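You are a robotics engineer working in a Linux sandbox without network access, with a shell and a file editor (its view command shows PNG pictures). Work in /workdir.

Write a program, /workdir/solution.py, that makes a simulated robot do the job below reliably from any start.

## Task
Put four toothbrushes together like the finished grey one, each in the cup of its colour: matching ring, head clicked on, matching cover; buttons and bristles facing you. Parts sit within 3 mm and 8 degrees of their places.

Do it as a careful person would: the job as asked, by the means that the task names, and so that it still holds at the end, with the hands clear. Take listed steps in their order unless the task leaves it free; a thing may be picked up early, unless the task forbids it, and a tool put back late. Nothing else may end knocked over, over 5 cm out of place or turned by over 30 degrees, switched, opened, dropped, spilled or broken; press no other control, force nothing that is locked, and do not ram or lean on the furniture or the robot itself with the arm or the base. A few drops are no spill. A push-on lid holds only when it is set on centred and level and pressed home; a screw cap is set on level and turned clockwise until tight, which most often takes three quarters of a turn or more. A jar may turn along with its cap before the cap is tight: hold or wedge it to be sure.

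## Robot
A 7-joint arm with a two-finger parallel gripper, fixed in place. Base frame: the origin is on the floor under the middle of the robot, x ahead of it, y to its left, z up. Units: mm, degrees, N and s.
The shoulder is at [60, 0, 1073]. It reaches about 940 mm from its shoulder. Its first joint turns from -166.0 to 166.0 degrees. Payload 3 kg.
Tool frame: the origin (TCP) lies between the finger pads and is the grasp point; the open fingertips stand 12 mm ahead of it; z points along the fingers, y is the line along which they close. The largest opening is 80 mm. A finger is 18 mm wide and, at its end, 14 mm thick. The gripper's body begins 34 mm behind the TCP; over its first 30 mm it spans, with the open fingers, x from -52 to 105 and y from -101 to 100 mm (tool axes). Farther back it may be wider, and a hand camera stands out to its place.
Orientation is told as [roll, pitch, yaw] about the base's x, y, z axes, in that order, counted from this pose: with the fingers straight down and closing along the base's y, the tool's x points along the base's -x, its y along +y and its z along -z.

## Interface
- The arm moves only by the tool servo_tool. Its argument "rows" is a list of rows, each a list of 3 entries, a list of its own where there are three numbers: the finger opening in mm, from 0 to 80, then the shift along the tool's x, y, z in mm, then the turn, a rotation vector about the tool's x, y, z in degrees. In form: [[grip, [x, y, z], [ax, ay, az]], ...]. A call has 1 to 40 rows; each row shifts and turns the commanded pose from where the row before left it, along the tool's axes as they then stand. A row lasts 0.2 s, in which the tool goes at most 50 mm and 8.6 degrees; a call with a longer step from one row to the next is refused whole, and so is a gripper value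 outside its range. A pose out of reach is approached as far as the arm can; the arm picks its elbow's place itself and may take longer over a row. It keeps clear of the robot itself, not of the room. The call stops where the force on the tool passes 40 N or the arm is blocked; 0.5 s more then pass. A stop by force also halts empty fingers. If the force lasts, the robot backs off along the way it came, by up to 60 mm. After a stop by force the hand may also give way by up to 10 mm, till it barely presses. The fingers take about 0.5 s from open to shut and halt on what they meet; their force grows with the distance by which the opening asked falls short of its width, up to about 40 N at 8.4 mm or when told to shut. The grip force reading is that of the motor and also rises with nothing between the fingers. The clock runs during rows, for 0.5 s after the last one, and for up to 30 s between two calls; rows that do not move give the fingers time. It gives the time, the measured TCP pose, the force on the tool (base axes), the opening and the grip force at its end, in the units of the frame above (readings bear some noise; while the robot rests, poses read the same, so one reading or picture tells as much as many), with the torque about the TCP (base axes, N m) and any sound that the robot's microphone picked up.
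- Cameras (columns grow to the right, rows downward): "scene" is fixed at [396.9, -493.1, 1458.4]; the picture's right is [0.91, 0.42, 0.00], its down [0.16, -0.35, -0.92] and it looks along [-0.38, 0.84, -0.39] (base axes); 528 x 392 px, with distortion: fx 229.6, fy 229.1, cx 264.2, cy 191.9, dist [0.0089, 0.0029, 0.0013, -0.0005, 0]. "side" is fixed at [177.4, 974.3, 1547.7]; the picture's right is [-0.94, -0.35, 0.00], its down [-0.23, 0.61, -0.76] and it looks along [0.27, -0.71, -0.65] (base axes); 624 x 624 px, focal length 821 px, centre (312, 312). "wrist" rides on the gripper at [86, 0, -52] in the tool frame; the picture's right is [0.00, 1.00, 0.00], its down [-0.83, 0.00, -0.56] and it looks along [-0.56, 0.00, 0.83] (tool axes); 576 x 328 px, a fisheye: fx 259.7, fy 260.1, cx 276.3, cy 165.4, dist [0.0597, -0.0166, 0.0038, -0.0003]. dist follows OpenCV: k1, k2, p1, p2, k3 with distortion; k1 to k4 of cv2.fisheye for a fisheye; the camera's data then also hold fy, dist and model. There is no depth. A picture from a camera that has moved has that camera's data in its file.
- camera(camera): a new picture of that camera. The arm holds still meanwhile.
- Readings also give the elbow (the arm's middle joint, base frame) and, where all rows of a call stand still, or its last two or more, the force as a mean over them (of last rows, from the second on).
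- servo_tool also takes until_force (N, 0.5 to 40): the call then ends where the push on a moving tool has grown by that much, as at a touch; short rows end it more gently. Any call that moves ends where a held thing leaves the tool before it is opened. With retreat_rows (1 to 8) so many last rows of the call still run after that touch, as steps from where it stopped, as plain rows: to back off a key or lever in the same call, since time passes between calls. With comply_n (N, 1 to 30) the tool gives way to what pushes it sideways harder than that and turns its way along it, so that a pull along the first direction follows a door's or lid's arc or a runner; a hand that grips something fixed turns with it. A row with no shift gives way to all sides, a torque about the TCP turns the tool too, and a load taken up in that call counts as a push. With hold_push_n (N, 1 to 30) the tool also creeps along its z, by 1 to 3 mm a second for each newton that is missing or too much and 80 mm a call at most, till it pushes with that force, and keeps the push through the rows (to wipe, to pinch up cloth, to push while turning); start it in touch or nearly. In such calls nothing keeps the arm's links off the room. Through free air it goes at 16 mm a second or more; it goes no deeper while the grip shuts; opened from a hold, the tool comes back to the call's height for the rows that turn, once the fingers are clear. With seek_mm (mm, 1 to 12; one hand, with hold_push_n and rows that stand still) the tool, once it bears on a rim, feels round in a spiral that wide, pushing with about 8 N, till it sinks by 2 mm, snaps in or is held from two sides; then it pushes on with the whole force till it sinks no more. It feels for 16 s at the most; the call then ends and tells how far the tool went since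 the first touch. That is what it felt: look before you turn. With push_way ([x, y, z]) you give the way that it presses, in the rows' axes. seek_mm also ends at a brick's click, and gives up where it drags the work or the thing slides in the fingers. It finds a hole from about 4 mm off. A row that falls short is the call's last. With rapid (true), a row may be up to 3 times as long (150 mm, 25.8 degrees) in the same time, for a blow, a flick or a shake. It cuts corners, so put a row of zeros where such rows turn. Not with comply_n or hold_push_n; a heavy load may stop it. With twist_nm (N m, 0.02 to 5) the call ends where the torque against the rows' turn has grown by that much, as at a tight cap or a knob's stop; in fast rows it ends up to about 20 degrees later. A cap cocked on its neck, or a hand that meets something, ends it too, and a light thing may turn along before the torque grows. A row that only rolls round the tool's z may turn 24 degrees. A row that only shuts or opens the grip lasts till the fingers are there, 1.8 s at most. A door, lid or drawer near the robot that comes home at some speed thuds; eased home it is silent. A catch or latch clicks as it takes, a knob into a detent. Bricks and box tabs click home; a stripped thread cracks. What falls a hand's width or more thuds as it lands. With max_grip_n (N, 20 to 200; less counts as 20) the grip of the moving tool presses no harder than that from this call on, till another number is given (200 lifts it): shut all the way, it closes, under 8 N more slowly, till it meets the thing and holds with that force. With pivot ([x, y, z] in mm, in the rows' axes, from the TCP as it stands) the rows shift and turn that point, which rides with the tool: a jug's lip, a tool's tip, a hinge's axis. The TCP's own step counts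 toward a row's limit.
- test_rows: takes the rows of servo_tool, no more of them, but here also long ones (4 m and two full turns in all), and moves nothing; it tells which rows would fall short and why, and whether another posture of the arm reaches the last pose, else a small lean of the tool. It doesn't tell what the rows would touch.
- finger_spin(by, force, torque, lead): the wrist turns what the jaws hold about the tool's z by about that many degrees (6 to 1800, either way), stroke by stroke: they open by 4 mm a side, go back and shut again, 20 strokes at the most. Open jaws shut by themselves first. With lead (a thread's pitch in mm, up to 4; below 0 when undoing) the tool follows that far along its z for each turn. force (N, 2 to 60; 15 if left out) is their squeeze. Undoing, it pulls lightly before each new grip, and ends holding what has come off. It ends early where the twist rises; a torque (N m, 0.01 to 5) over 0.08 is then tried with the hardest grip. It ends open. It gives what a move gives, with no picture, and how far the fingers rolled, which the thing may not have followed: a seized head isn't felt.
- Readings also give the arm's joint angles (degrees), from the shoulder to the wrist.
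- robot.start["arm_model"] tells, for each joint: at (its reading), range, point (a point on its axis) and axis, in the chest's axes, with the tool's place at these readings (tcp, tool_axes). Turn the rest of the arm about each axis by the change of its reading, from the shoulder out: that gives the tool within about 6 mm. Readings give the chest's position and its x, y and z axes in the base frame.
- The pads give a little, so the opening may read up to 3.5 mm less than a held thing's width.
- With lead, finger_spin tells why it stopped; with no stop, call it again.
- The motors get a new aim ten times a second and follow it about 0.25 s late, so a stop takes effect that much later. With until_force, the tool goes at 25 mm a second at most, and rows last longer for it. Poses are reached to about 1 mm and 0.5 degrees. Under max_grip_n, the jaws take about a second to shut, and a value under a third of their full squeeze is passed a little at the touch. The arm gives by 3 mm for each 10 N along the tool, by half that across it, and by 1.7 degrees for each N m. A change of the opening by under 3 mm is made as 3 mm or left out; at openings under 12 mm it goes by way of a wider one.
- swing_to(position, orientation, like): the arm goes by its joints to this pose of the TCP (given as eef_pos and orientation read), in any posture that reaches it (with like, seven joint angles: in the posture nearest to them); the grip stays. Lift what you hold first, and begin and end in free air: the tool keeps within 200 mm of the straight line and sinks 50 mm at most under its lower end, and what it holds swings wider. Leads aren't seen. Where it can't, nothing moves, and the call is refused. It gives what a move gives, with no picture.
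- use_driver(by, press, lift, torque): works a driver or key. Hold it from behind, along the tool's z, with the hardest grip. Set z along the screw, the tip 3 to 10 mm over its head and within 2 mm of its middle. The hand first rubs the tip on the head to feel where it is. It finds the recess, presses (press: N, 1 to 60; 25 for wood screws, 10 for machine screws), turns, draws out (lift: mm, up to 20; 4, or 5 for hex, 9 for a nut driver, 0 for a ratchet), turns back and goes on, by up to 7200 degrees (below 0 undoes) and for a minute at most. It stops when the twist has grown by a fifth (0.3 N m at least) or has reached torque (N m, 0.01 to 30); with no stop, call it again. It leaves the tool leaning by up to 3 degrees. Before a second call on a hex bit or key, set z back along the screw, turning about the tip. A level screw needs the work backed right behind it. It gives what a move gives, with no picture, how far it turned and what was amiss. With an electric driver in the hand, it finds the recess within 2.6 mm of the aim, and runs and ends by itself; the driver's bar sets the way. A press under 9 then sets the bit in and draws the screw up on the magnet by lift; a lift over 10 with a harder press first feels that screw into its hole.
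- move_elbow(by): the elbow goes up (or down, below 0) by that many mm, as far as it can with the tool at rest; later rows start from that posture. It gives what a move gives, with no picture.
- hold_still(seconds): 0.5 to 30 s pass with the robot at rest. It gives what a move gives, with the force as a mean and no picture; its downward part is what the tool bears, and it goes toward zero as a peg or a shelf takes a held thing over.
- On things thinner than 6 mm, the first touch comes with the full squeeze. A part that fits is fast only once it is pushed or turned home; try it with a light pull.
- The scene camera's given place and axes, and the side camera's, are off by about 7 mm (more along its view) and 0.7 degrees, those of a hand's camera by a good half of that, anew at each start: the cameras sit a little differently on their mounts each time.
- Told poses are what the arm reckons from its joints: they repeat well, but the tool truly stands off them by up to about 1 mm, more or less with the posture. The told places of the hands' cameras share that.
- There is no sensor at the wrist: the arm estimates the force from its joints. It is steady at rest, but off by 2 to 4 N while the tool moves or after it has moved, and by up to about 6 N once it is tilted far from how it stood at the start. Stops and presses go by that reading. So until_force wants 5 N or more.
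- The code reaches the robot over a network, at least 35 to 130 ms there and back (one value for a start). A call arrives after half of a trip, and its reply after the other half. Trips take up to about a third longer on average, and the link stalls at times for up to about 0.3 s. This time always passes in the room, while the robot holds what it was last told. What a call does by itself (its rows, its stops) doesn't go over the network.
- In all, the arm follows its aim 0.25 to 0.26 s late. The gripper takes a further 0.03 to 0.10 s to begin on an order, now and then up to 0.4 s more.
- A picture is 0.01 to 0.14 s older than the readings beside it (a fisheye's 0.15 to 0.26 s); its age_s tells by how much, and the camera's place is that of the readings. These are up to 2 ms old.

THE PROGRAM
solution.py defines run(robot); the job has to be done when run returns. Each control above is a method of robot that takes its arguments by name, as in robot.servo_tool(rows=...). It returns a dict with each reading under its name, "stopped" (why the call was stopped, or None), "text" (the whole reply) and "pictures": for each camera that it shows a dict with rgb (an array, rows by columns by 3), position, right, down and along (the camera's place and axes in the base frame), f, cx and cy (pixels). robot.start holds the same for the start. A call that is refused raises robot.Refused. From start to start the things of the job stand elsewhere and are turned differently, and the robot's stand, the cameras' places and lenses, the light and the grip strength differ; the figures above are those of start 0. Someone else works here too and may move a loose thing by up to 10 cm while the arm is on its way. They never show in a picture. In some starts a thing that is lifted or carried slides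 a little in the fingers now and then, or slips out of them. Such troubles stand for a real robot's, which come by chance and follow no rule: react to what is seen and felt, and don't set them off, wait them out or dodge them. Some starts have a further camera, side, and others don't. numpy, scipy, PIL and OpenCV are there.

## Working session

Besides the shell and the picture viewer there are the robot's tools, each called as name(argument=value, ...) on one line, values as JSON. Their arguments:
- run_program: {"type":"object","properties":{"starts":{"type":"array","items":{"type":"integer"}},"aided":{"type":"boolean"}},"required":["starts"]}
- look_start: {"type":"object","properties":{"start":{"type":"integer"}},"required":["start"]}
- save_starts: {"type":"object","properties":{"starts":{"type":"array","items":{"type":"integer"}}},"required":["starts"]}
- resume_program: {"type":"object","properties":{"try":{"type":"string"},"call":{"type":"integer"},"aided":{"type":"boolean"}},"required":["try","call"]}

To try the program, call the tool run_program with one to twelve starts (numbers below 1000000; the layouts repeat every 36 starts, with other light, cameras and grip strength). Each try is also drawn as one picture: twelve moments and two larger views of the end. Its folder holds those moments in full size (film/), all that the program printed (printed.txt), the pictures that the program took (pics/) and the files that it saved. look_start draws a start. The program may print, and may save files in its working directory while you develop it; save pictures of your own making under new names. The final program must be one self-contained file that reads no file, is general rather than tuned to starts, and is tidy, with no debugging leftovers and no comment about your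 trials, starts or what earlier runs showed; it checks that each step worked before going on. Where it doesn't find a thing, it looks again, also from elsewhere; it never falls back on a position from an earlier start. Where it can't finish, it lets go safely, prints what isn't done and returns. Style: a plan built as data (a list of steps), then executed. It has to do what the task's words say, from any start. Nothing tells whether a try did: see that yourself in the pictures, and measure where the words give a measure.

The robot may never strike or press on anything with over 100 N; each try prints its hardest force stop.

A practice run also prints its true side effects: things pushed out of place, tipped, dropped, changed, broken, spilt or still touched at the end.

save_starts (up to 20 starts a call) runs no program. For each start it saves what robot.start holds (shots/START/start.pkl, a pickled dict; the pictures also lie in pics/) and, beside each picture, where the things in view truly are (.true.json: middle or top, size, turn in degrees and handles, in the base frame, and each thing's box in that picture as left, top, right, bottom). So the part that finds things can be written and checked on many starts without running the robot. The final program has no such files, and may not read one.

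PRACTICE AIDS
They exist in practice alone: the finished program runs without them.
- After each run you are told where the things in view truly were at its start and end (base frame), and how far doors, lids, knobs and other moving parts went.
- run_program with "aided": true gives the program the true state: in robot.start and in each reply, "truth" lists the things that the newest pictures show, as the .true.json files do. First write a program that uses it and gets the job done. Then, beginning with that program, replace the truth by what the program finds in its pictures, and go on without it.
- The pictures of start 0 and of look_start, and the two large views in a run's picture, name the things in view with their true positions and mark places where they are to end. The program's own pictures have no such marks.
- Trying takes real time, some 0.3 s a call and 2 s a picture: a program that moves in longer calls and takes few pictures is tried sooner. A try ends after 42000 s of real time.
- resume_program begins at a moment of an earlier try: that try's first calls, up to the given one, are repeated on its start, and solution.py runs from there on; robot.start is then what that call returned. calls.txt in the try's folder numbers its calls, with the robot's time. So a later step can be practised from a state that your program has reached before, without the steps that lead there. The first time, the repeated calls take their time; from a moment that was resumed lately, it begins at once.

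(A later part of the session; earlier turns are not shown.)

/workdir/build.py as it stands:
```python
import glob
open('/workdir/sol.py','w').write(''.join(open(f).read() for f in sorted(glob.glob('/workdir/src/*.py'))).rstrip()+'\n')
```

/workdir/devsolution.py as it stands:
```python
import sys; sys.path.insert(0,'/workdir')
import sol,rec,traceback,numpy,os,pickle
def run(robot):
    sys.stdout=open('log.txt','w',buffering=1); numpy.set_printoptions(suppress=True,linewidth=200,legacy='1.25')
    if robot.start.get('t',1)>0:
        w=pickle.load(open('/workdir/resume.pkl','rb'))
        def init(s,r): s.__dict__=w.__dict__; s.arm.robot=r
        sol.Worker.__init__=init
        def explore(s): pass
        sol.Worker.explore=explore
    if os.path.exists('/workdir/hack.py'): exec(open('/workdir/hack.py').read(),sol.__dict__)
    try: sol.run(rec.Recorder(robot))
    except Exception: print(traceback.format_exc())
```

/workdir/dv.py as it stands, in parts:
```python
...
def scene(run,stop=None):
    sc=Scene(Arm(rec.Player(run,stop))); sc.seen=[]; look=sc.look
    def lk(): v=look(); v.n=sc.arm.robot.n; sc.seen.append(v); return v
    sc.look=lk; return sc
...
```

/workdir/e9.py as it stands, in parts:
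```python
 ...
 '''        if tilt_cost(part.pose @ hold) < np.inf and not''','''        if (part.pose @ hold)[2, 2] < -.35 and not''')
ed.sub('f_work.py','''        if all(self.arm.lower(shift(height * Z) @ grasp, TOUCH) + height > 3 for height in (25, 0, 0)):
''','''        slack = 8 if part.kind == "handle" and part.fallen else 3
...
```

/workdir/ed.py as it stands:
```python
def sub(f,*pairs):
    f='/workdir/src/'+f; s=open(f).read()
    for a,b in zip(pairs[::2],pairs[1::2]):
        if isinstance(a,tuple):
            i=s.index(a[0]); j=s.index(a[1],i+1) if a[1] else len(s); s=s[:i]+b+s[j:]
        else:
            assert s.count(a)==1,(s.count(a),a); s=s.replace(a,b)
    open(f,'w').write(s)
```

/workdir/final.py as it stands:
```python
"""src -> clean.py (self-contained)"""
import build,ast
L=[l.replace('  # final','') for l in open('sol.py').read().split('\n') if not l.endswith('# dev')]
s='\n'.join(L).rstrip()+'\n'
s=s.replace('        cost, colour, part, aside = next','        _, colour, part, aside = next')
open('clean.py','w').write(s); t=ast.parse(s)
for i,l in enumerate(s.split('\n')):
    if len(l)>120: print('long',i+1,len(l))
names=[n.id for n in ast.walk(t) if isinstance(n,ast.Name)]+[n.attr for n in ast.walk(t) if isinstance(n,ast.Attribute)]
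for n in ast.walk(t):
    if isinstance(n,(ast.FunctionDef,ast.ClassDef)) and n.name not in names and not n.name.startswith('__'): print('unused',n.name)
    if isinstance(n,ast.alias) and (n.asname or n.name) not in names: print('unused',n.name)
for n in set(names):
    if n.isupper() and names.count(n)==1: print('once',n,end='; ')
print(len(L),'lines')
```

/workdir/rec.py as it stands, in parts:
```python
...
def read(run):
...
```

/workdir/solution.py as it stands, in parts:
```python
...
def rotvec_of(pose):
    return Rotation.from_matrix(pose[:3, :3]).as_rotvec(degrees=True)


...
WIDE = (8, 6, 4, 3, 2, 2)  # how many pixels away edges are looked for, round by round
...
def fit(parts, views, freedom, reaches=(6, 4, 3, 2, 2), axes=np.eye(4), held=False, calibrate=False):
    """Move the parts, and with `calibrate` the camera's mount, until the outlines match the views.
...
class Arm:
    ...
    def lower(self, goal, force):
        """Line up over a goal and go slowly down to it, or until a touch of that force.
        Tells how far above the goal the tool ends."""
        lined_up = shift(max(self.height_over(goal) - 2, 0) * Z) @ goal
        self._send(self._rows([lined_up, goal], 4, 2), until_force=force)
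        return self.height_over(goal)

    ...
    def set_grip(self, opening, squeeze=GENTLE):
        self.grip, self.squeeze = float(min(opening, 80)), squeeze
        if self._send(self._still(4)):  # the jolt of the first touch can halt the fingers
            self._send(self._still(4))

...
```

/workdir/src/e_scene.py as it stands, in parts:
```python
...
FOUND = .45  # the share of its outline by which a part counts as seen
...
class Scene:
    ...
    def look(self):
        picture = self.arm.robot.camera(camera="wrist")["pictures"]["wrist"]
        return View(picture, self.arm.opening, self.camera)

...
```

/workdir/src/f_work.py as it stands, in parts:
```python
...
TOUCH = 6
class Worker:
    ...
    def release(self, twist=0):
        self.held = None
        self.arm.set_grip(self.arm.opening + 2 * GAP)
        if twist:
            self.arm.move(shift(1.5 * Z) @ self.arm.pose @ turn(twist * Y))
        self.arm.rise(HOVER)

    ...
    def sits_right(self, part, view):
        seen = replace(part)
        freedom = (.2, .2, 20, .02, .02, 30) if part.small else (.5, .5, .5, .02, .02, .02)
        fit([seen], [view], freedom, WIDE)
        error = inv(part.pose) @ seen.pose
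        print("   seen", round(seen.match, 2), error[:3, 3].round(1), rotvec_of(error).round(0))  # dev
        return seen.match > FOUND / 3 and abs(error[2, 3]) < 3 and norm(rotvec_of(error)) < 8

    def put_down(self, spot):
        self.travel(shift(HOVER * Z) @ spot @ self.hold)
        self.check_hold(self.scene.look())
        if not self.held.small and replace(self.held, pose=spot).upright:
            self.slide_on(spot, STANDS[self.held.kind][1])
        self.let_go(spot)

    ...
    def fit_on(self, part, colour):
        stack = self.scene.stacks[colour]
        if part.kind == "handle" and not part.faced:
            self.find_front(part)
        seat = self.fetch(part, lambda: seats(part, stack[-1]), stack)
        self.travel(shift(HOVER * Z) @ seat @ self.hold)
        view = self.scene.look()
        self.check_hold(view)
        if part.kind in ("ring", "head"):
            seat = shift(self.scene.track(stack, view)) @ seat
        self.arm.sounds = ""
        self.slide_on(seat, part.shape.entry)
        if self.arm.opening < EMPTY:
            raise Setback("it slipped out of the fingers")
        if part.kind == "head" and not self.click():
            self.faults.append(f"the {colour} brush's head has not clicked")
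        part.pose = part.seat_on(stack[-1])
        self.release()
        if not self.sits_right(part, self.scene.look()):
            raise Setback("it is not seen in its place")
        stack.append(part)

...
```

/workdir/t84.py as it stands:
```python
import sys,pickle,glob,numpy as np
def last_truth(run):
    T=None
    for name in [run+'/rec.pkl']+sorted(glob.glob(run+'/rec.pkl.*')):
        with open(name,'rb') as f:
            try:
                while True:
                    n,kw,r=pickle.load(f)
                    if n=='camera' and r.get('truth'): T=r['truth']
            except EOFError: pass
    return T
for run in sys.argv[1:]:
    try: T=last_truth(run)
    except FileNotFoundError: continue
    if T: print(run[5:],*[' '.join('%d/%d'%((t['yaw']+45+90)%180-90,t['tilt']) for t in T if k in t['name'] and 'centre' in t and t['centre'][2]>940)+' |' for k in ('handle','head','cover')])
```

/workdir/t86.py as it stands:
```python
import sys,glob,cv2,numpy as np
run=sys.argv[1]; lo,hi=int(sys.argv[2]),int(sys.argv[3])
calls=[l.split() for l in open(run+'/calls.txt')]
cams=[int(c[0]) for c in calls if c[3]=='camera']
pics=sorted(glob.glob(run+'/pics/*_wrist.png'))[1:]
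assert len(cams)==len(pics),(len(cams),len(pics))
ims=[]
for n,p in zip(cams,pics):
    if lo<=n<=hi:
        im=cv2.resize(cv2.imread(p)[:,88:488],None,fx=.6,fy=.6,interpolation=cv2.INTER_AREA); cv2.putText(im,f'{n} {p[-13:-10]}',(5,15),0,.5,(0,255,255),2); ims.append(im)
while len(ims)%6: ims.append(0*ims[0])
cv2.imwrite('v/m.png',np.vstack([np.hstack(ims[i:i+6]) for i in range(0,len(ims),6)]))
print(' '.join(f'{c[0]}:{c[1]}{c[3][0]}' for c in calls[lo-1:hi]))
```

```bash
cd /workdir; sed -n '/    def refit/,/    def is_behind_rack/p' src/e_scene.py; python - <<'E'
import ed
ed.sub('f_work.py',
'''    def put_down(self, spot):
''',
'''    def is_twisted(self, cover, view):
        seen = replace(cover)
        fit([seen], [view], (20, 20, .2, 2, .02, 30), WIDE, cover.pose)
        print("   twist", round(seen.match, 2), rotvec_of(inv(cover.pose) @ seen.pose).round(1))  # dev
        return seen.match > FOUND and abs(rotvec_of(inv(cover.pose) @ seen.pose)[2]) > 3

    def leave(self, part):
        """Let go of a part on its seat and look at it. A cover that turns as it settles is pinched square again."""
        grasp = self.arm.pose
        for attempt in range(3):
            if attempt:
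                self.arm.lower(grasp, TOUCH)
                self.arm.set_grip(0)
            self.release()
            view = self.scene.look()
            if part.kind != "cover" or not self.is_twisted(part, view):
                break
        return view

    def put_down(self, spot):
''',
'''        self.release()
        if not self.sits_right(part, self.scene.look()):
''',
'''        if not self.sits_right(part, self.leave(part)):
''')
E
python build.py && python final.py && cp devsolution.py solution.py
```

```text
    def refit(self, part, views):
        views = nearest_views(self.unhidden(views, part.kind), part.centre, 10)
        settle(part, views)
        if part.upright and not part.small:
            self.square_up(part, views)

    def review(self):
        """Survey again: follow what has shifted, and search for what is no longer in its place."""
        self.update(self.survey())

    def update(self, views):
        self.find_board(views)
        for part in self.loose:
            self.refit(part, views)
        print("   lost", [str(part) for part in self.loose if not is_seen(part, views)])  # dev
        self.loose = [part for part in self.loose if is_seen(part, views)]
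        self.find_missing(views)
        for stack, (kind, colour) in itertools.product(self.stacks.values(), self.missing()):
            part = Part(kind, colour, stack[-1].pose @ shift(SHAPES[kind].seat))
            if is_next(part, stack) and rate(part, nearest_views(views, part.centre, 8)) > FOUND / 2:
                stack.append(part)

    def is_behind_rack(self, part):
unused run
once MORPH_TOPHAT; once INTER_LINEAR; once MORPH_ELLIPSE; once BORDER_REPLICATE; 1830 lines
```

run_program(starts=[3035,3037,3039,3046,3047,3048,3049,3050], aided=true)

```text
start 3035: the program ran to its end; ended at 855 s after 446 calls; force stops 0; side effects: none; picture: runs/052_start3035/film.png
truly, at the start (base frame, mm): toothbrush handle middle [467.0, 506.0, 950.0], turned -45.0 degrees; marker ring middle [361.0, 477.0, 872.0], turned 161.0 degrees; bristle cover middle [347.0, 357.0, 878.0], turned -84.0 degrees; toothbrush handle middle [428.0, 545.0, 950.0], turned -45.0 degrees; marker ring middle [317.0, 402.0, 869.0], turned -26.0 degrees; bristle cover middle [316.0, 513.0, 882.0], turned -45.0 degrees; toothbrush handle middle [388.0, 585.0, 950.0], turned -45.0 degrees; marker ring middle [455.0, 238.0, 864.0], turned 85.0 degrees; bristle cover middle [431.0, 319.0, 870.0], turned -150.0 degrees; toothbrush handle middle [507.0, 466.0, 950.0], turned -45.0 degrees; marker ring middle [407.0, 423.0, 872.0], turned -108.0 degrees; bristle cover middle [570.0, 422.0, 874.0], turned -15.0 degrees; brush head middle [349.0, 546.0, 910.0], turned -45.0 degrees; brush head middle [389.0, 507.0, 910.0], turned -45.0 degrees; brush head middle [429.0, 467.0, 910.0], turned -45.0 degrees; brush head middle [468.0, 428.0, 910.0], turned -45.0 degrees
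truly, at the end (base frame, mm): toothbrush handle middle [526.0, 350.0, 958.0], turned -44.0 degrees; marker ring middle [527.0, 351.0, 1015.0], turned 47.0 degrees; bristle cover middle [524.0, 347.0, 1092.0], turned -44.0 degrees; toothbrush handle middle [561.0, 315.0, 958.0], turned -45.0 degrees; marker ring middle [561.0, 316.0, 1015.0], turned -17.0 degrees; bristle cover middle [559.0, 312.0, 1092.0], turned -45.0 degrees; toothbrush handle middle [598.0, 280.0, 958.0], turned -46.0 degrees; marker ring middle [598.0, 280.0, 1015.0], turned 113.0 degrees; bristle cover middle [594.0, 277.0, 1092.0], turned -45.0 degrees; toothbrush handle middle [632.0, 245.0, 958.0], turned -45.0 degrees; marker ring middle [633.0, 245.0, 1015.0], turned -168.0 degrees; bristle cover middle [629.0, 242.0, 1092.0], turned -45.0 degrees; brush head middle [525.0, 349.0, 1062.0], turned -45.0 degrees; brush head middle [560.0, 313.0, 1062.0], turned -45.0 degrees; brush head middle [596.0, 278.0, 1062.0], turned -45.0 degrees; brush head middle [630.0, 243.0, 1062.0], turned -45.0 degrees

start 3037: the program ran to its end; ended at 721 s after 370 calls; force stops 0; side effects: none; picture: runs/052_start3037/film.png
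truly, at the start (base frame, mm): toothbrush handle middle [504.0, 485.0, 950.0], turned -44.0 degrees; marker ring middle [380.0, 377.0, 872.0], turned -179.0 degrees; bristle cover middle [441.0, 333.0, 882.0], turned 27.0 degrees; toothbrush handle middle [463.0, 524.0, 950.0], turned -44.0 degrees; marker ring middle [302.0, 400.0, 864.0], turned 128.0 degrees; bristle cover middle [405.0, 299.0, 874.0], turned -42.0 degrees; toothbrush handle middle [423.0, 562.0, 950.0], turned -44.0 degrees; marker ring middle [545.0, 383.0, 864.0], turned -47.0 degrees; bristle cover middle [468.0, 278.0, 874.0], turned 17.0 degrees; toothbrush handle middle [544.0, 446.0, 950.0], turned -44.0 degrees; marker ring middle [543.0, 222.0, 864.0], turned 156.0 degrees; bristle cover middle [623.0, 365.0, 874.0], turned 129.0 degrees; brush head middle [385.0, 523.0, 910.0], turned -44.0 degrees; brush head middle [426.0, 484.0, 910.0], turned -44.0 degrees; brush head middle [466.0, 445.0, 910.0], turned -44.0 degrees; brush head middle [507.0, 407.0, 910.0], turned -44.0 degrees
truly, at the end (base frame, mm): toothbrush handle middle [562.0, 315.0, 958.0], turned -45.0 degrees; marker ring middle [563.0, 314.0, 1015.0], turned -150.0 degrees; bristle cover middle [560.0, 311.0, 1092.0], turned 133.0 degrees; toothbrush handle middle [598.0, 279.0, 958.0], turned -45.0 degrees; marker ring middle [598.0, 279.0, 1015.0], turned 83.0 degrees; bristle cover middle [595.0, 276.0, 1092.0], turned -45.0 degrees; toothbrush handle middle [633.0, 244.0, 958.0], turned -45.0 degrees; marker ring middle [633.0, 244.0, 1015.0], turned -122.0 degrees; bristle cover middle [631.0, 241.0, 1092.0], turned 136.0 degrees; toothbrush handle middle [668.0, 209.0, 958.0], turned -45.0 degrees;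 marker ring middle [669.0, 209.0, 1015.0], turned 97.0 degrees; bristle cover middle [665.0, 206.0, 1092.0], turned 134.0 degrees; brush head middle [561.0, 313.0, 1062.0], turned -45.0 degrees; brush head middle [596.0, 277.0, 1062.0], turned -45.0 degrees; brush head middle [631.0, 242.0, 1062.0], turned -45.0 degrees; brush head middle [666.0, 207.0, 1062.0], turned -45.0 degrees

start 3039: the program ran to its end; ended at 732 s after 381 calls; force stops 0; side effects: none; picture: runs/052_start3039/film.png
truly, at the start (base frame, mm): toothbrush handle middle [585.0, 549.0, 950.0], turned -44.0 degrees; marker ring middle [613.0, 241.0, 864.0], turned -113.0 degrees; bristle cover middle [690.0, 435.0, 874.0], turned -141.0 degrees; toothbrush handle middle [545.0, 587.0, 950.0], turned -44.0 degrees; marker ring middle [395.0, 441.0, 864.0], turned -23.0 degrees; bristle cover middle [486.0, 498.0, 882.0], turned -49.0 degrees; toothbrush handle middle [504.0, 626.0, 950.0], turned -44.0 degrees; marker ring middle [416.0, 579.0, 870.0], turned 79.0 degrees; bristle cover middle [579.0, 301.0, 874.0], turned -97.0 degrees; toothbrush handle middle [625.0, 510.0, 950.0], turned -44.0 degrees; marker ring middle [528.0, 321.0, 864.0], turned 126.0 degrees; bristle cover middle [390.0, 531.0, 882.0], turned 161.0 degrees; brush head middle [467.0, 587.0, 910.0], turned -44.0 degrees; brush head middle [507.0, 548.0, 910.0], turned -44.0 degrees; brush head middle [547.0, 509.0, 910.0], turned -44.0 degrees; brush head middle [588.0, 470.0, 910.0], turned -44.0 degrees
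truly, at the end (base frame, mm): toothbrush handle middle [632.0, 385.0, 958.0], turned -45.0 degrees; marker ring middle [632.0, 385.0, 1015.0], turned -71.0 degrees; bristle cover middle [630.0, 382.0, 1092.0], turned -45.0 degrees; toothbrush handle middle [668.0, 350.0, 958.0], turned -45.0 degrees; marker ring middle [668.0, 351.0, 1015.0], turned 7.0 degrees; bristle cover middle [666.0, 347.0, 1092.0], turned -48.0 degrees; toothbrush handle middle [703.0, 315.0, 958.0], turned -46.0 degrees; marker ring middle [703.0, 315.0, 1015.0], turned 48.0 degrees; bristle cover middle [700.0, 311.0, 1092.0], turned -44.0 degrees; toothbrush handle middle [738.0, 280.0, 958.0], turned -45.0 degrees; marker ring middle [738.0, 280.0, 1015.0], turned -128.0 degrees; bristle cover middle [735.0, 277.0, 1092.0], turned -45.0 degrees; brush head middle [630.0, 383.0, 1062.0], turned -45.0 degrees; brush head middle [667.0, 349.0, 1062.0], turned -45.0 degrees; brush head middle [701.0, 313.0, 1062.0], turned -45.0 degrees; brush head middle [736.0, 278.0, 1062.0], turned -45.0 degrees

start 3046: the program ran to its end; ended at 700 s after 354 calls; force stops 0; side effects: none; picture: runs/052_start3046/film.png
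truly, at the start (base frame, mm): toothbrush handle middle [432.0, 470.0, 950.0], turned -45.0 degrees; marker ring middle [255.0, 358.0, 864.0], turned 10.0 degrees; bristle cover middle [301.0, 322.0, 874.0], turned 19.0 degrees; toothbrush handle middle [392.0, 510.0, 950.0], turned -45.0 degrees; marker ring middle [344.0, 390.0, 872.0], turned 102.0 degrees; bristle cover middle [561.0, 388.0, 874.0], turned 15.0 degrees; toothbrush handle middle [353.0, 549.0, 950.0], turned -45.0 degrees; marker ring middle [272.0, 483.0, 872.0], turned 163.0 degrees; bristle cover middle [465.0, 210.0, 874.0], turned -137.0 degrees; toothbrush handle middle [472.0, 431.0, 950.0], turned -45.0 degrees; marker ring middle [192.0, 443.0, 864.0], turned 95.0 degrees; bristle cover middle [429.0, 273.0, 874.0], turned 7.0 degrees; brush head middle [314.0, 511.0, 910.0], turned -45.0 degrees; brush head middle [354.0, 471.0, 910.0], turned -45.0 degrees; brush head middle [394.0, 432.0, 910.0], turned -45.0 degrees; brush head middle [433.0, 392.0, 910.0], turned -45.0 degrees
truly, at the end (base frame, mm): toothbrush handle middle [491.0, 315.0, 958.0], turned -45.0 degrees; marker ring middle [491.0, 316.0, 1015.0], turned 39.0 degrees; bristle cover middle [488.0, 312.0, 1092.0], turned 134.0 degrees; toothbrush handle middle [527.0, 279.0, 958.0], turned -45.0 degrees; marker ring middle [527.0, 280.0, 1015.0], turned 118.0 degrees; bristle cover middle [525.0, 276.0, 1092.0], turned -45.0 degrees; toothbrush handle middle [561.0, 244.0, 958.0], turned -46.0 degrees; marker ring middle [562.0, 243.0, 1015.0], turned 161.0 degrees; bristle cover middle [559.0, 240.0, 1092.0], turned -44.0 degrees; toothbrush handle middle [597.0, 209.0, 958.0], turned -45.0 degrees; marker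 ring middle [597.0, 209.0, 1015.0], turned 154.0 degrees; bristle cover middle [594.0, 206.0, 1092.0], turned -46.0 degrees; brush head middle [489.0, 313.0, 1062.0], turned -45.0 degrees; brush head middle [525.0, 277.0, 1062.0], turned -45.0 degrees; brush head middle [560.0, 242.0, 1062.0], turned -45.0 degrees; brush head middle [595.0, 207.0, 1062.0], turned -46.0 degrees

start 3047: the program ran to its end; ended at 881 s after 463 calls; force stops 0; side effects: none; picture: runs/052_start3047/film.png
truly, at the start (base frame, mm): toothbrush handle middle [432.0, 541.0, 950.0], turned -45.0 degrees; marker ring middle [216.0, 474.0, 864.0], turned 71.0 degrees; bristle cover middle [350.0, 334.0, 874.0], turned -77.0 degrees; toothbrush handle middle [392.0, 581.0, 950.0], turned -45.0 degrees; marker ring middle [300.0, 516.0, 872.0], turned 84.0 degrees; bristle cover middle [323.0, 374.0, 874.0], turned 173.0 degrees; toothbrush handle middle [353.0, 620.0, 950.0], turned -45.0 degrees; marker ring middle [576.0, 425.0, 864.0], turned -71.0 degrees; bristle cover middle [286.0, 416.0, 874.0], turned -71.0 degrees; toothbrush handle middle [472.0, 501.0, 950.0], turned -45.0 degrees; marker ring middle [431.0, 296.0, 864.0], turned -98.0 degrees; bristle cover middle [277.0, 549.0, 882.0], turned 14.0 degrees; brush head middle [314.0, 582.0, 910.0], turned -45.0 degrees; brush head middle [354.0, 542.0, 910.0], turned -45.0 degrees; brush head middle [394.0, 502.0, 910.0], turned -45.0 degrees; brush head middle [433.0, 463.0, 910.0], turned -45.0 degrees
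truly, at the end (base frame, mm): toothbrush handle middle [491.0, 385.0, 958.0], turned -46.0 degrees; marker ring middle [492.0, 386.0, 1015.0], turned 117.0 degrees; bristle cover middle [488.0, 382.0, 1092.0], turned -44.0 degrees; toothbrush handle middle [526.0, 350.0, 958.0], turned -45.0 degrees; marker ring middle [526.0, 350.0, 1015.0], turned 128.0 degrees; bristle cover middle [524.0, 346.0, 1092.0], turned 135.0 degrees; toothbrush handle middle [562.0, 315.0, 958.0], turned -45.0 degrees; marker ring middle [562.0, 315.0, 1015.0], turned -11.0 degrees; bristle cover middle [559.0, 312.0, 1092.0], turned -45.0 degrees; toothbrush handle middle [598.0, 280.0, 958.0], turned -45.0 degrees; marker ring middle [597.0, 279.0, 1015.0], turned -81.0 degrees; bristle cover middle [595.0, 277.0, 1092.0], turned -45.0 degrees; brush head middle [489.0, 384.0, 1062.0], turned -45.0 degrees; brush head middle [525.0, 348.0, 1062.0], turned -45.0 degrees; brush head middle [560.0, 313.0, 1062.0], turned -45.0 degrees; brush head middle [596.0, 278.0, 1062.0], turned -45.0 degrees

start 3048: the program ran to its end; ended at 954 s after 508 calls; force stops 0; side effects: none; picture: runs/052_start3048/film.png
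truly, at the start (base frame, mm): toothbrush handle middle [573.0, 541.0, 950.0], turned -45.0 degrees; marker ring middle [479.0, 464.0, 872.0], turned -125.0 degrees; bristle cover middle [329.0, 487.0, 869.0], turned -46.0 degrees; toothbrush handle middle [534.0, 581.0, 950.0], turned -45.0 degrees; marker ring middle [627.0, 247.0, 864.0], turned 134.0 degrees; bristle cover middle [651.0, 477.0, 874.0], turned 30.0 degrees; toothbrush handle middle [494.0, 620.0, 950.0], turned -45.0 degrees; marker ring middle [536.0, 324.0, 864.0], turned 143.0 degrees; bristle cover middle [454.0, 638.0, 874.0], turned 102.0 degrees; toothbrush handle middle [613.0, 501.0, 950.0], turned -45.0 degrees; marker ring middle [491.0, 414.0, 872.0], turned 65.0 degrees; bristle cover middle [725.0, 409.0, 874.0], turned -63.0 degrees; brush head middle [456.0, 582.0, 910.0], turned -45.0 degrees; brush head middle [495.0, 542.0, 910.0], turned -45.0 degrees; brush head middle [535.0, 502.0, 910.0], turned -45.0 degrees; brush head middle [575.0, 463.0, 910.0], turned -45.0 degrees
truly, at the end (base frame, mm): toothbrush handle middle [632.0, 385.0, 958.0], turned -45.0 degrees; marker ring middle [633.0, 385.0, 1015.0], turned -156.0 degrees; bristle cover middle [630.0, 382.0, 1092.0], turned -44.0 degrees; toothbrush handle middle [668.0, 350.0, 958.0], turned -44.0 degrees; marker ring middle [669.0, 351.0, 1015.0], turned 164.0 degrees; bristle cover middle [665.0, 347.0, 1092.0], turned -45.0 degrees; toothbrush handle middle [703.0, 315.0, 958.0], turned -45.0 degrees; marker ring middle [703.0, 315.0, 1015.0], turned 158.0 degrees; bristle cover middle [700.0, 313.0, 1092.0], turned 134.0 degrees; toothbrush handle middle [738.0, 279.0, 958.0], turned -44.0 degrees;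 marker ring middle [738.0, 279.0, 1015.0], turned 64.0 degrees; bristle cover middle [735.0, 275.0, 1092.0], turned -44.0 degrees; brush head middle [630.0, 383.0, 1062.0], turned -45.0 degrees; brush head middle [666.0, 349.0, 1062.0], turned -45.0 degrees; brush head middle [701.0, 313.0, 1062.0], turned -45.0 degrees; brush head middle [737.0, 277.0, 1062.0], turned -45.0 degrees

start 3049: the program ran to its end; ended at 718 s after 383 calls; force stops 0; side effects: none; picture: runs/052_start3049/film.png
truly, at the start (base frame, mm): toothbrush handle middle [538.0, 435.0, 950.0], turned -45.0 degrees; marker ring middle [435.0, 271.0, 864.0], turned 170.0 degrees; bristle cover middle [555.0, 176.0, 874.0], turned -52.0 degrees; toothbrush handle middle [499.0, 474.0, 950.0], turned -45.0 degrees; marker ring middle [350.0, 362.0, 864.0], turned -85.0 degrees; bristle cover middle [586.0, 351.0, 874.0], turned -134.0 degrees; toothbrush handle middle [459.0, 514.0, 950.0], turned -45.0 degrees; marker ring middle [712.0, 286.0, 864.0], turned -121.0 degrees; bristle cover middle [376.0, 327.0, 874.0], turned -144.0 degrees; toothbrush handle middle [578.0, 395.0, 950.0], turned -45.0 degrees; marker ring middle [404.0, 404.0, 872.0], turned 168.0 degrees; bristle cover middle [401.0, 298.0, 874.0], turned -170.0 degrees; brush head middle [420.0, 476.0, 910.0], turned -45.0 degrees; brush head middle [460.0, 436.0, 910.0], turned -45.0 degrees; brush head middle [500.0, 396.0, 910.0], turned -45.0 degrees; brush head middle [539.0, 357.0, 910.0], turned -45.0 degrees
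truly, at the end (base frame, mm): toothbrush handle middle [598.0, 279.0, 958.0], turned -44.0 degrees; marker ring middle [599.0, 279.0, 1015.0], turned -133.0 degrees; bristle cover middle [595.0, 276.0, 1092.0], turned -45.0 degrees; toothbrush handle middle [633.0, 244.0, 958.0], turned -44.0 degrees; marker ring middle [633.0, 243.0, 1015.0], turned -36.0 degrees; bristle cover middle [631.0, 240.0, 1092.0], turned -45.0 degrees; toothbrush handle middle [668.0, 208.0, 958.0], turned -45.0 degrees; marker ring middle [668.0, 208.0, 1015.0], turned -148.0 degrees; bristle cover middle [665.0, 206.0, 1092.0], turned 135.0 degrees; toothbrush handle middle [704.0, 173.0, 958.0], turned -45.0 degrees; marker ring middle [704.0, 173.0, 1015.0], turned 154.0 degrees; bristle cover middle [701.0, 170.0, 1092.0], turned 135.0 degrees; brush head middle [596.0, 278.0, 1062.0], turned -45.0 degrees; brush head middle [631.0, 242.0, 1062.0], turned -45.0 degrees; brush head middle [666.0, 207.0, 1062.0], turned -45.0 degrees; brush head middle [702.0, 172.0, 1062.0], turned -45.0 degrees

start 3050: the program ran to its end; ended at 742 s after 384 calls; force stops 0; side effects: none; picture: runs/052_start3050/film.png
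truly, at the start (base frame, mm): toothbrush handle middle [538.0, 506.0, 950.0], turned -45.0 degrees; marker ring middle [436.0, 479.0, 872.0], turned 69.0 degrees; bristle cover middle [716.0, 378.0, 874.0], turned 97.0 degrees; toothbrush handle middle [498.0, 545.0, 950.0], turned -45.0 degrees; marker ring middle [415.0, 345.0, 864.0], turned -82.0 degrees; bristle cover middle [382.0, 389.0, 874.0], turned -138.0 degrees; toothbrush handle middle [459.0, 585.0, 950.0], turned -45.0 degrees; marker ring middle [484.0, 383.0, 872.0], turned -148.0 degrees; bristle cover middle [535.0, 365.0, 870.0], turned 41.0 degrees; toothbrush handle middle [578.0, 466.0, 950.0], turned -45.0 degrees; marker ring middle [349.0, 429.0, 864.0], turned 86.0 degrees; bristle cover middle [581.0, 519.0, 874.0], turned -134.0 degrees; brush head middle [420.0, 546.0, 910.0], turned -45.0 degrees; brush head middle [460.0, 507.0, 910.0], turned -45.0 degrees; brush head middle [499.0, 467.0, 910.0], turned -45.0 degrees; brush head middle [539.0, 428.0, 910.0], turned -45.0 degrees
truly, at the end (base frame, mm): toothbrush handle middle [598.0, 351.0, 958.0], turned -45.0 degrees; marker ring middle [598.0, 351.0, 1015.0], turned -55.0 degrees; bristle cover middle [595.0, 348.0, 1092.0], turned 136.0 degrees; toothbrush handle middle [632.0, 315.0, 958.0], turned -44.0 degrees; marker ring middle [632.0, 315.0, 1015.0], turned -52.0 degrees; bristle cover middle [630.0, 312.0, 1092.0], turned -45.0 degrees; toothbrush handle middle [667.0, 280.0, 958.0], turned -44.0 degrees; marker ring middle [667.0, 280.0, 1015.0], turned -116.0 degrees; bristle cover middle [664.0, 278.0, 1092.0], turned 135.0 degrees; toothbrush handle middle [703.0, 244.0, 958.0], turned -45.0 degrees;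 marker ring middle [702.0, 245.0, 1015.0], turned 116.0 degrees; bristle cover middle [700.0, 242.0, 1092.0], turned -45.0 degrees; brush head middle [596.0, 349.0, 1062.0], turned -44.0 degrees; brush head middle [630.0, 313.0, 1062.0], turned -45.0 degrees; brush head middle [666.0, 278.0, 1062.0], turned -45.0 degrees; brush head middle [701.0, 243.0, 1062.0], turned -45.0 degrees
```

```bash
cd /workdir; cp clean.py solution.py; for r in runs/052*; do echo $r $(grep -h "twist\|SETBACK\|Not done\|Error" $r/log.txt | tr -s ' ' | tr '\n' ';'); done; python t84.py runs/052*
```

```text
runs/052_start3035 twist 0.99 [0.5 0. 0.3]; twist 1.0 [ 4.3 -0. 0.4]; twist 0.96 [1.2 0. 0.2];SETBACK 389 set aside teal cover - the arm fell short (stopped in row 13: the held thing left the tool; the commanded pose is now the measured one); twist 1.0 [ 0.7 -0. 0.7];
runs/052_start3037 twist 0.97 [ 2.9 -0. -0.8]; twist 0.99 [2. 0. 2.]; twist 0.9 [1.9 0. 0.2]; twist 1.0 [ 1.5 0. -1.7];
runs/052_start3039 twist 0.88 [ 1.7 -0. -4.8]; twist 0.92 [ 2.4 -0. -0.6]; twist 0.98 [2.6 0. 1.2]; twist 0.93 [ 2. 0. -1.6]; twist 0.99 [ 0.8 0. -0.1];
runs/052_start3046 twist 0.96 [ 3.1 -0. -1.3]; twist 0.97 [3.4 0. 2.1]; twist 0.96 [1.7 0. 1.9]; twist 0.99 [ 2. 0. -0.7];
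runs/052_start3047 twist 0.99 [ 2.9 -0. -0.9]; twist 0.99 [ 2.9 -0. 0.6];SETBACK 330 fit on pink cover - it does not go on;SETBACK 383 fit on pink cover - it does not go on; twist 0.99 [2.7 0. 0.6]; twist 0.93 [ 3.8 -0. 0.1];
runs/052_start3048 twist 0.99 [4.8 0. 3.9]; twist 0.98 [ 5.7 -0. 0.5];SETBACK 306 fit on yellow cover - the arm fell short (stopped in row 13: the held thing left the tool; the commanded pose is now the measured one); twist 0.87 [ 3.1 0. -0.5]; twist 0.88 [ 4. -0. 0.3];SETBACK 427 fit on teal cover - the arm fell short (stopped in row 11: the held thing left the tool; the commanded pose is now the measured one); twist 0.99 [2.7 0. 0.4];
runs/052_start3049 twist 0.98 [3.4 0. 4.4]; twist 0.98 [ 4.8 -0. -0.3]; twist 0.94 [ 1.3 -0. -3. ]; twist 0.96 [ 1.3 -0. -0.2]; twist 0.95 [2.8 0. 1.2]; twist 0.97 [ 4.6 0. -0.1];
runs/052_start3050 twist 0.55 [ 0.6 -0.1 -3.7]; twist 0.52 [-0.5 0. -0.8]; twist 0.97 [ 0.9 -0. 0.1]; twist 0.99 [ 0.7 -0. 0.8]; twist 0.99 [ 3. -0. 0.6];
052_start3035 1/0 0/0 -1/0 0/0 | 0/0 0/0 0/0 0/0 | 1/1 0/1 0/4 0/1 |
052_start3037 0/0 0/0 0/0 0/0 | 0/0 0/0 0/0 0/0 | -2/2 0/1 1/2 -1/2 |
052_start3039 0/0 0/0 -1/0 0/0 | 0/0 0/0 0/0 0/0 | 0/1 -3/2 1/2 0/3 |
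052_start3046 0/0 0/0 -1/0 0/0 | 0/0 0/0 0/0 -1/0 | -1/3 0/2 1/4 -1/4 |
052_start3047 -1/0 0/0 0/0 0/0 | 0/0 0/0 0/0 0/0 | 1/3 0/5 0/3 0/3 |
052_start3048 0/0 1/0 0/0 1/0 | 0/0 0/0 0/0 0/0 | 1/3 0/4 -1/4 1/4 |
052_start3049 1/0 1/0 0/0 0/0 | 0/0 0/0 0/0 0/0 | 0/4 0/3 0/2 0/4 |
052_start3050 0/0 1/0 1/0 0/0 | 1/0 0/0 0/0 0/0 | 1/3 0/0 0/1 0/1 |
```

```bash
cd /workdir; cp -r src bak/src052; awk '/pink cover/{p=1} p' runs/052_start3047/log.txt | tr -s ' ' | tr '\n' ';' | cut -c1-2500; echo; python t86.py runs/052_start3047 292 392 >/dev/null
```

```text
fit_on pink cover pink 314; grasp 10 23 [(84, 0), (45, 0)]; w 17.8; short 24.3; short 24.2;SETBACK 330 fit on pink cover - it does not go on;Setback in fit on pink cover - it does not go on;;put_back 330;;review 338; lost [];pco:12 tco:7 ;fit_on pink cover pink 367; grasp 12 23 [(83, 0), (45, 0)]; w 18.2; short 23.8; short 23.2; hold 0.16 0.02 [-0. -0.1 -2.9] [-0. -0.1 -0. ];SETBACK 383 fit on pink cover - it does not go on;Setback in fit on pink cover - it does not go on;;put_back 383;;review 391; lost [];tco:17 pco:10 ;fit_on teal cover teal 420; grasp 17 16 [(103, 0), (135, 0)]; w 20.5; short 3.0; twist 0.99 [2.7 0. 0.6]; seen 0.88 [-0. -0.6 0.2] [0. 0. 2.];fit_on pink cover pink 437; grasp 10 23 [(82, 0), (45, 0)]; w 17.5; short 2.6; twist 0.93 [ 3.8 -0. 0.1]; seen 0.79 [0.3 0. 0.9] [0. 0. 0.];;inspect blue 454; seen 0.79 [-0.6 0.1 1. ] [ 0. -0. -1.];;inspect yellow 456; seen 0.84 [-0.5 0.1 0.5] [ 0. -0. -1.];;inspect pink 458; seen 0.98 [ 0.1 0. -0.4] [0. 0. 1.];;inspect teal 460; seen 0.85 [0.1 0.1 0.1] [0. 0. 1.];;withdraw 462;
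```

View /workdir/v/m.png

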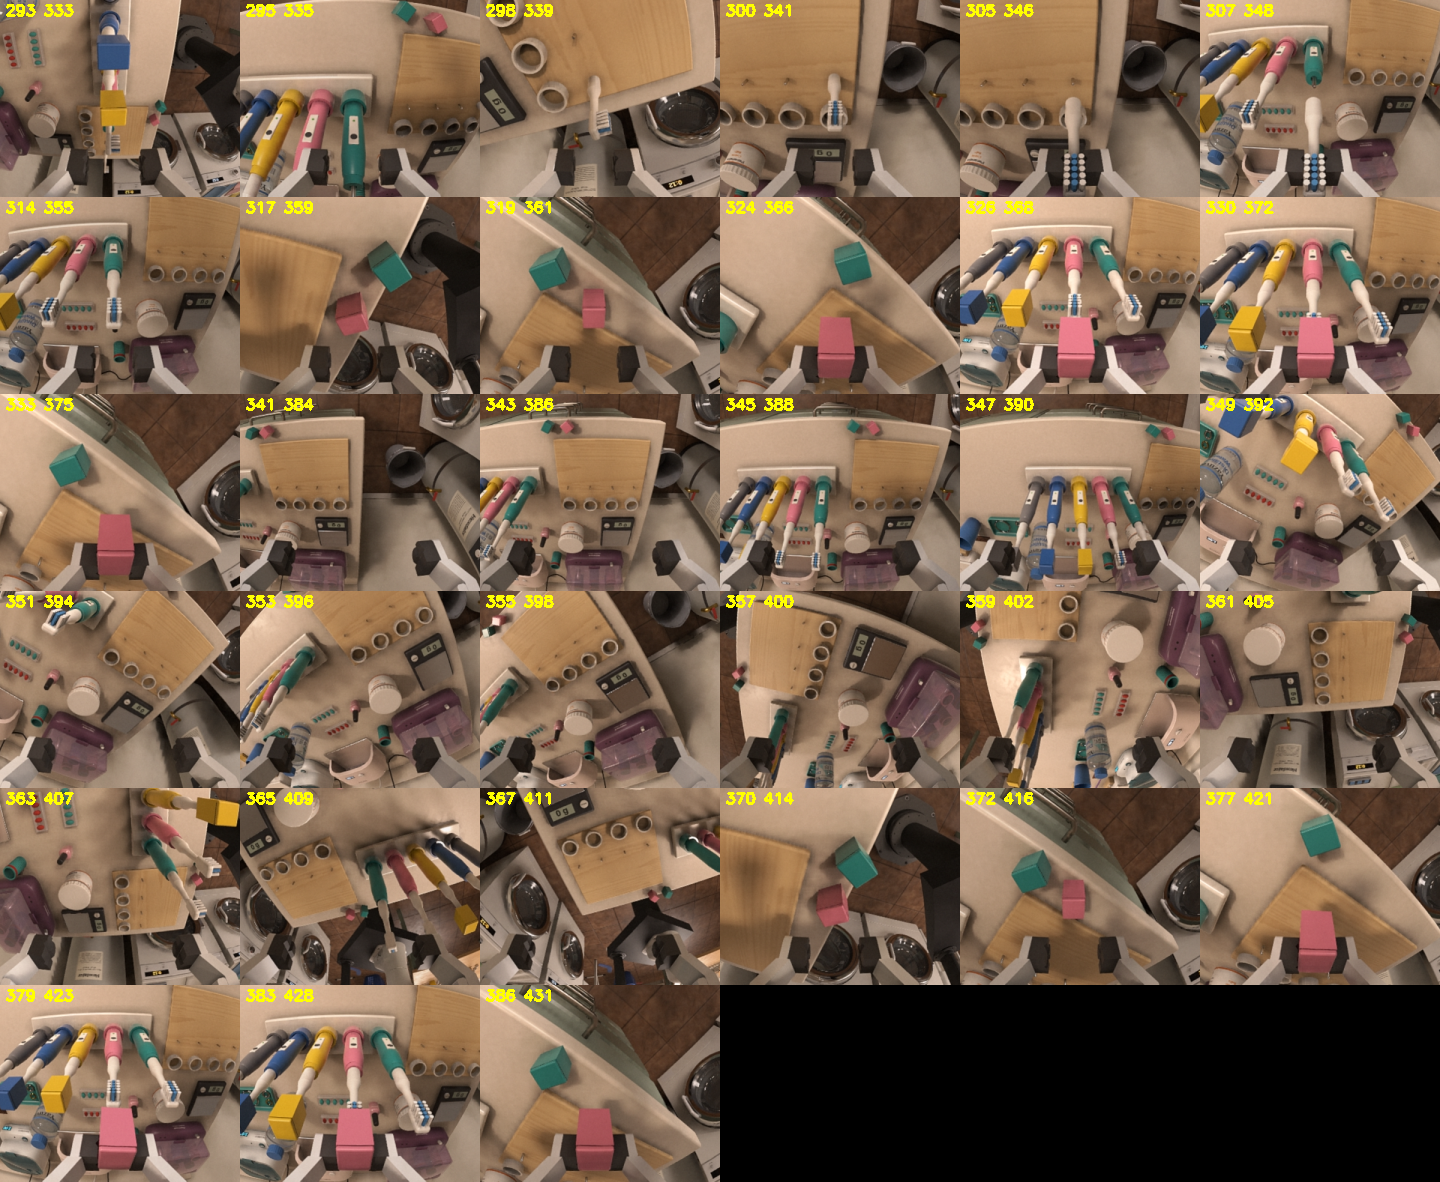

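```bash
cd /workdir; python - <<'E'
import rec,numpy as np
C=rec.read('runs/052_start3047')
for i in (319,324,326,330,372,377,379,383,442,447,449):
    n,kw,r=C[i]
    if n!='camera': print(i,n); continue
    e=np.array(C[i-1][2]['eef_pos'])
    T=sorted([t for t in r['truth'] if 'cover' in t['name'] and 'centre' in t],key=lambda t:np.linalg.norm((t['centre']-e)[:2]))[0]
    print(i,e,C[i-1][2]['gripper_width'],T['centre'],T['yaw'],T['tilt'])
for i in (320,321,322,323,373,374,375,376): r=C[i][2]; print(i,r['eef_pos'],r['ft_force'],r['gripper_width'],r['stopped'])
E
python final.py; cp clean.py solution.py; ls hack.py; grep -n "print(\|open(\|# dev\|# final\|truth" solution.py; python -m pyflakes solution.py 2>&1 | head -3
```

```text
319 [323.5 373.9 931.8] 30.0 [323.0, 374.0, 874.0] 173.0 0
324 [367.3 373.6 932. ] 17.8 [366.0, 364.0, 924.0] 171.0 1
326 [ 524.6  346.5 1149.4] 17.8 [517.0, 339.0, 1141.0] 132.0 1
330 [ 524.3  346.7 1124.2] 17.8 [517.0, 340.0, 1116.0] 133.0 1
372 [321.9 364.2 932.1] 31.0 [322.0, 364.0, 874.0] 173.0 0
377 [360.9 387.9 932.7] 18.2 [359.0, 378.0, 927.0] 167.0 1
379 [ 524.6  348.  1150.7] 18.2 [517.0, 341.0, 1145.0] 130.0 1
383 [ 524.3  346.8 1123.4] 17.5 [517.0, 340.0, 1118.0] 135.0 2
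442 [321.1 354.7 932. ] 29.7 [321.0, 355.0, 874.0] 171.0 0
447 [359.6 376.6 932.6] 17.5 [360.0, 377.0, 924.0] 172.0 0
449 [ 524.7  346.5 1148.5] 17.5 [525.0, 347.0, 1140.0] 135.0 0
320 [323.9, 374.6, 908.1] [0.9, 0.5, -0.5] 30.0 None
321 [322.6, 373.8, 881.6] [0.5, 1.2, -0.4] 30.0 None
322 [322.4, 373.9, 882.7] [0.8, 1.2, 1.7] 17.8 None
323 [367.3, 373.6, 932.0] [0.5, 1.1, -1.7] 17.8 None
373 [322.3, 364.1, 906.9] [0.5, 0.0, 1.5] 31.0 None
374 [322.7, 364.9, 882.5] [0.2, 0.8, 2.0] 31.0 None
375 [322.7, 364.9, 882.7] [0.1, 0.8, 1.8] 18.2 None
376 [360.9, 387.9, 932.7] [0.6, 0.3, -1.3] 18.2 None
unused run
once BORDER_REPLICATE; once INTER_LINEAR; once MORPH_TOPHAT; once MORPH_ELLIPSE; 1830 lines
1812:            print("Setback in", action.__name__.replace("_", " "), *arguments[:1], "-", trouble)
1820:        print("Not done: the parts were not found.")
1829:        print(f"Not done: {fault}.")
python3.13: No module named pyflakes
ls: cannot access 'hack.py': No such file or directory
```

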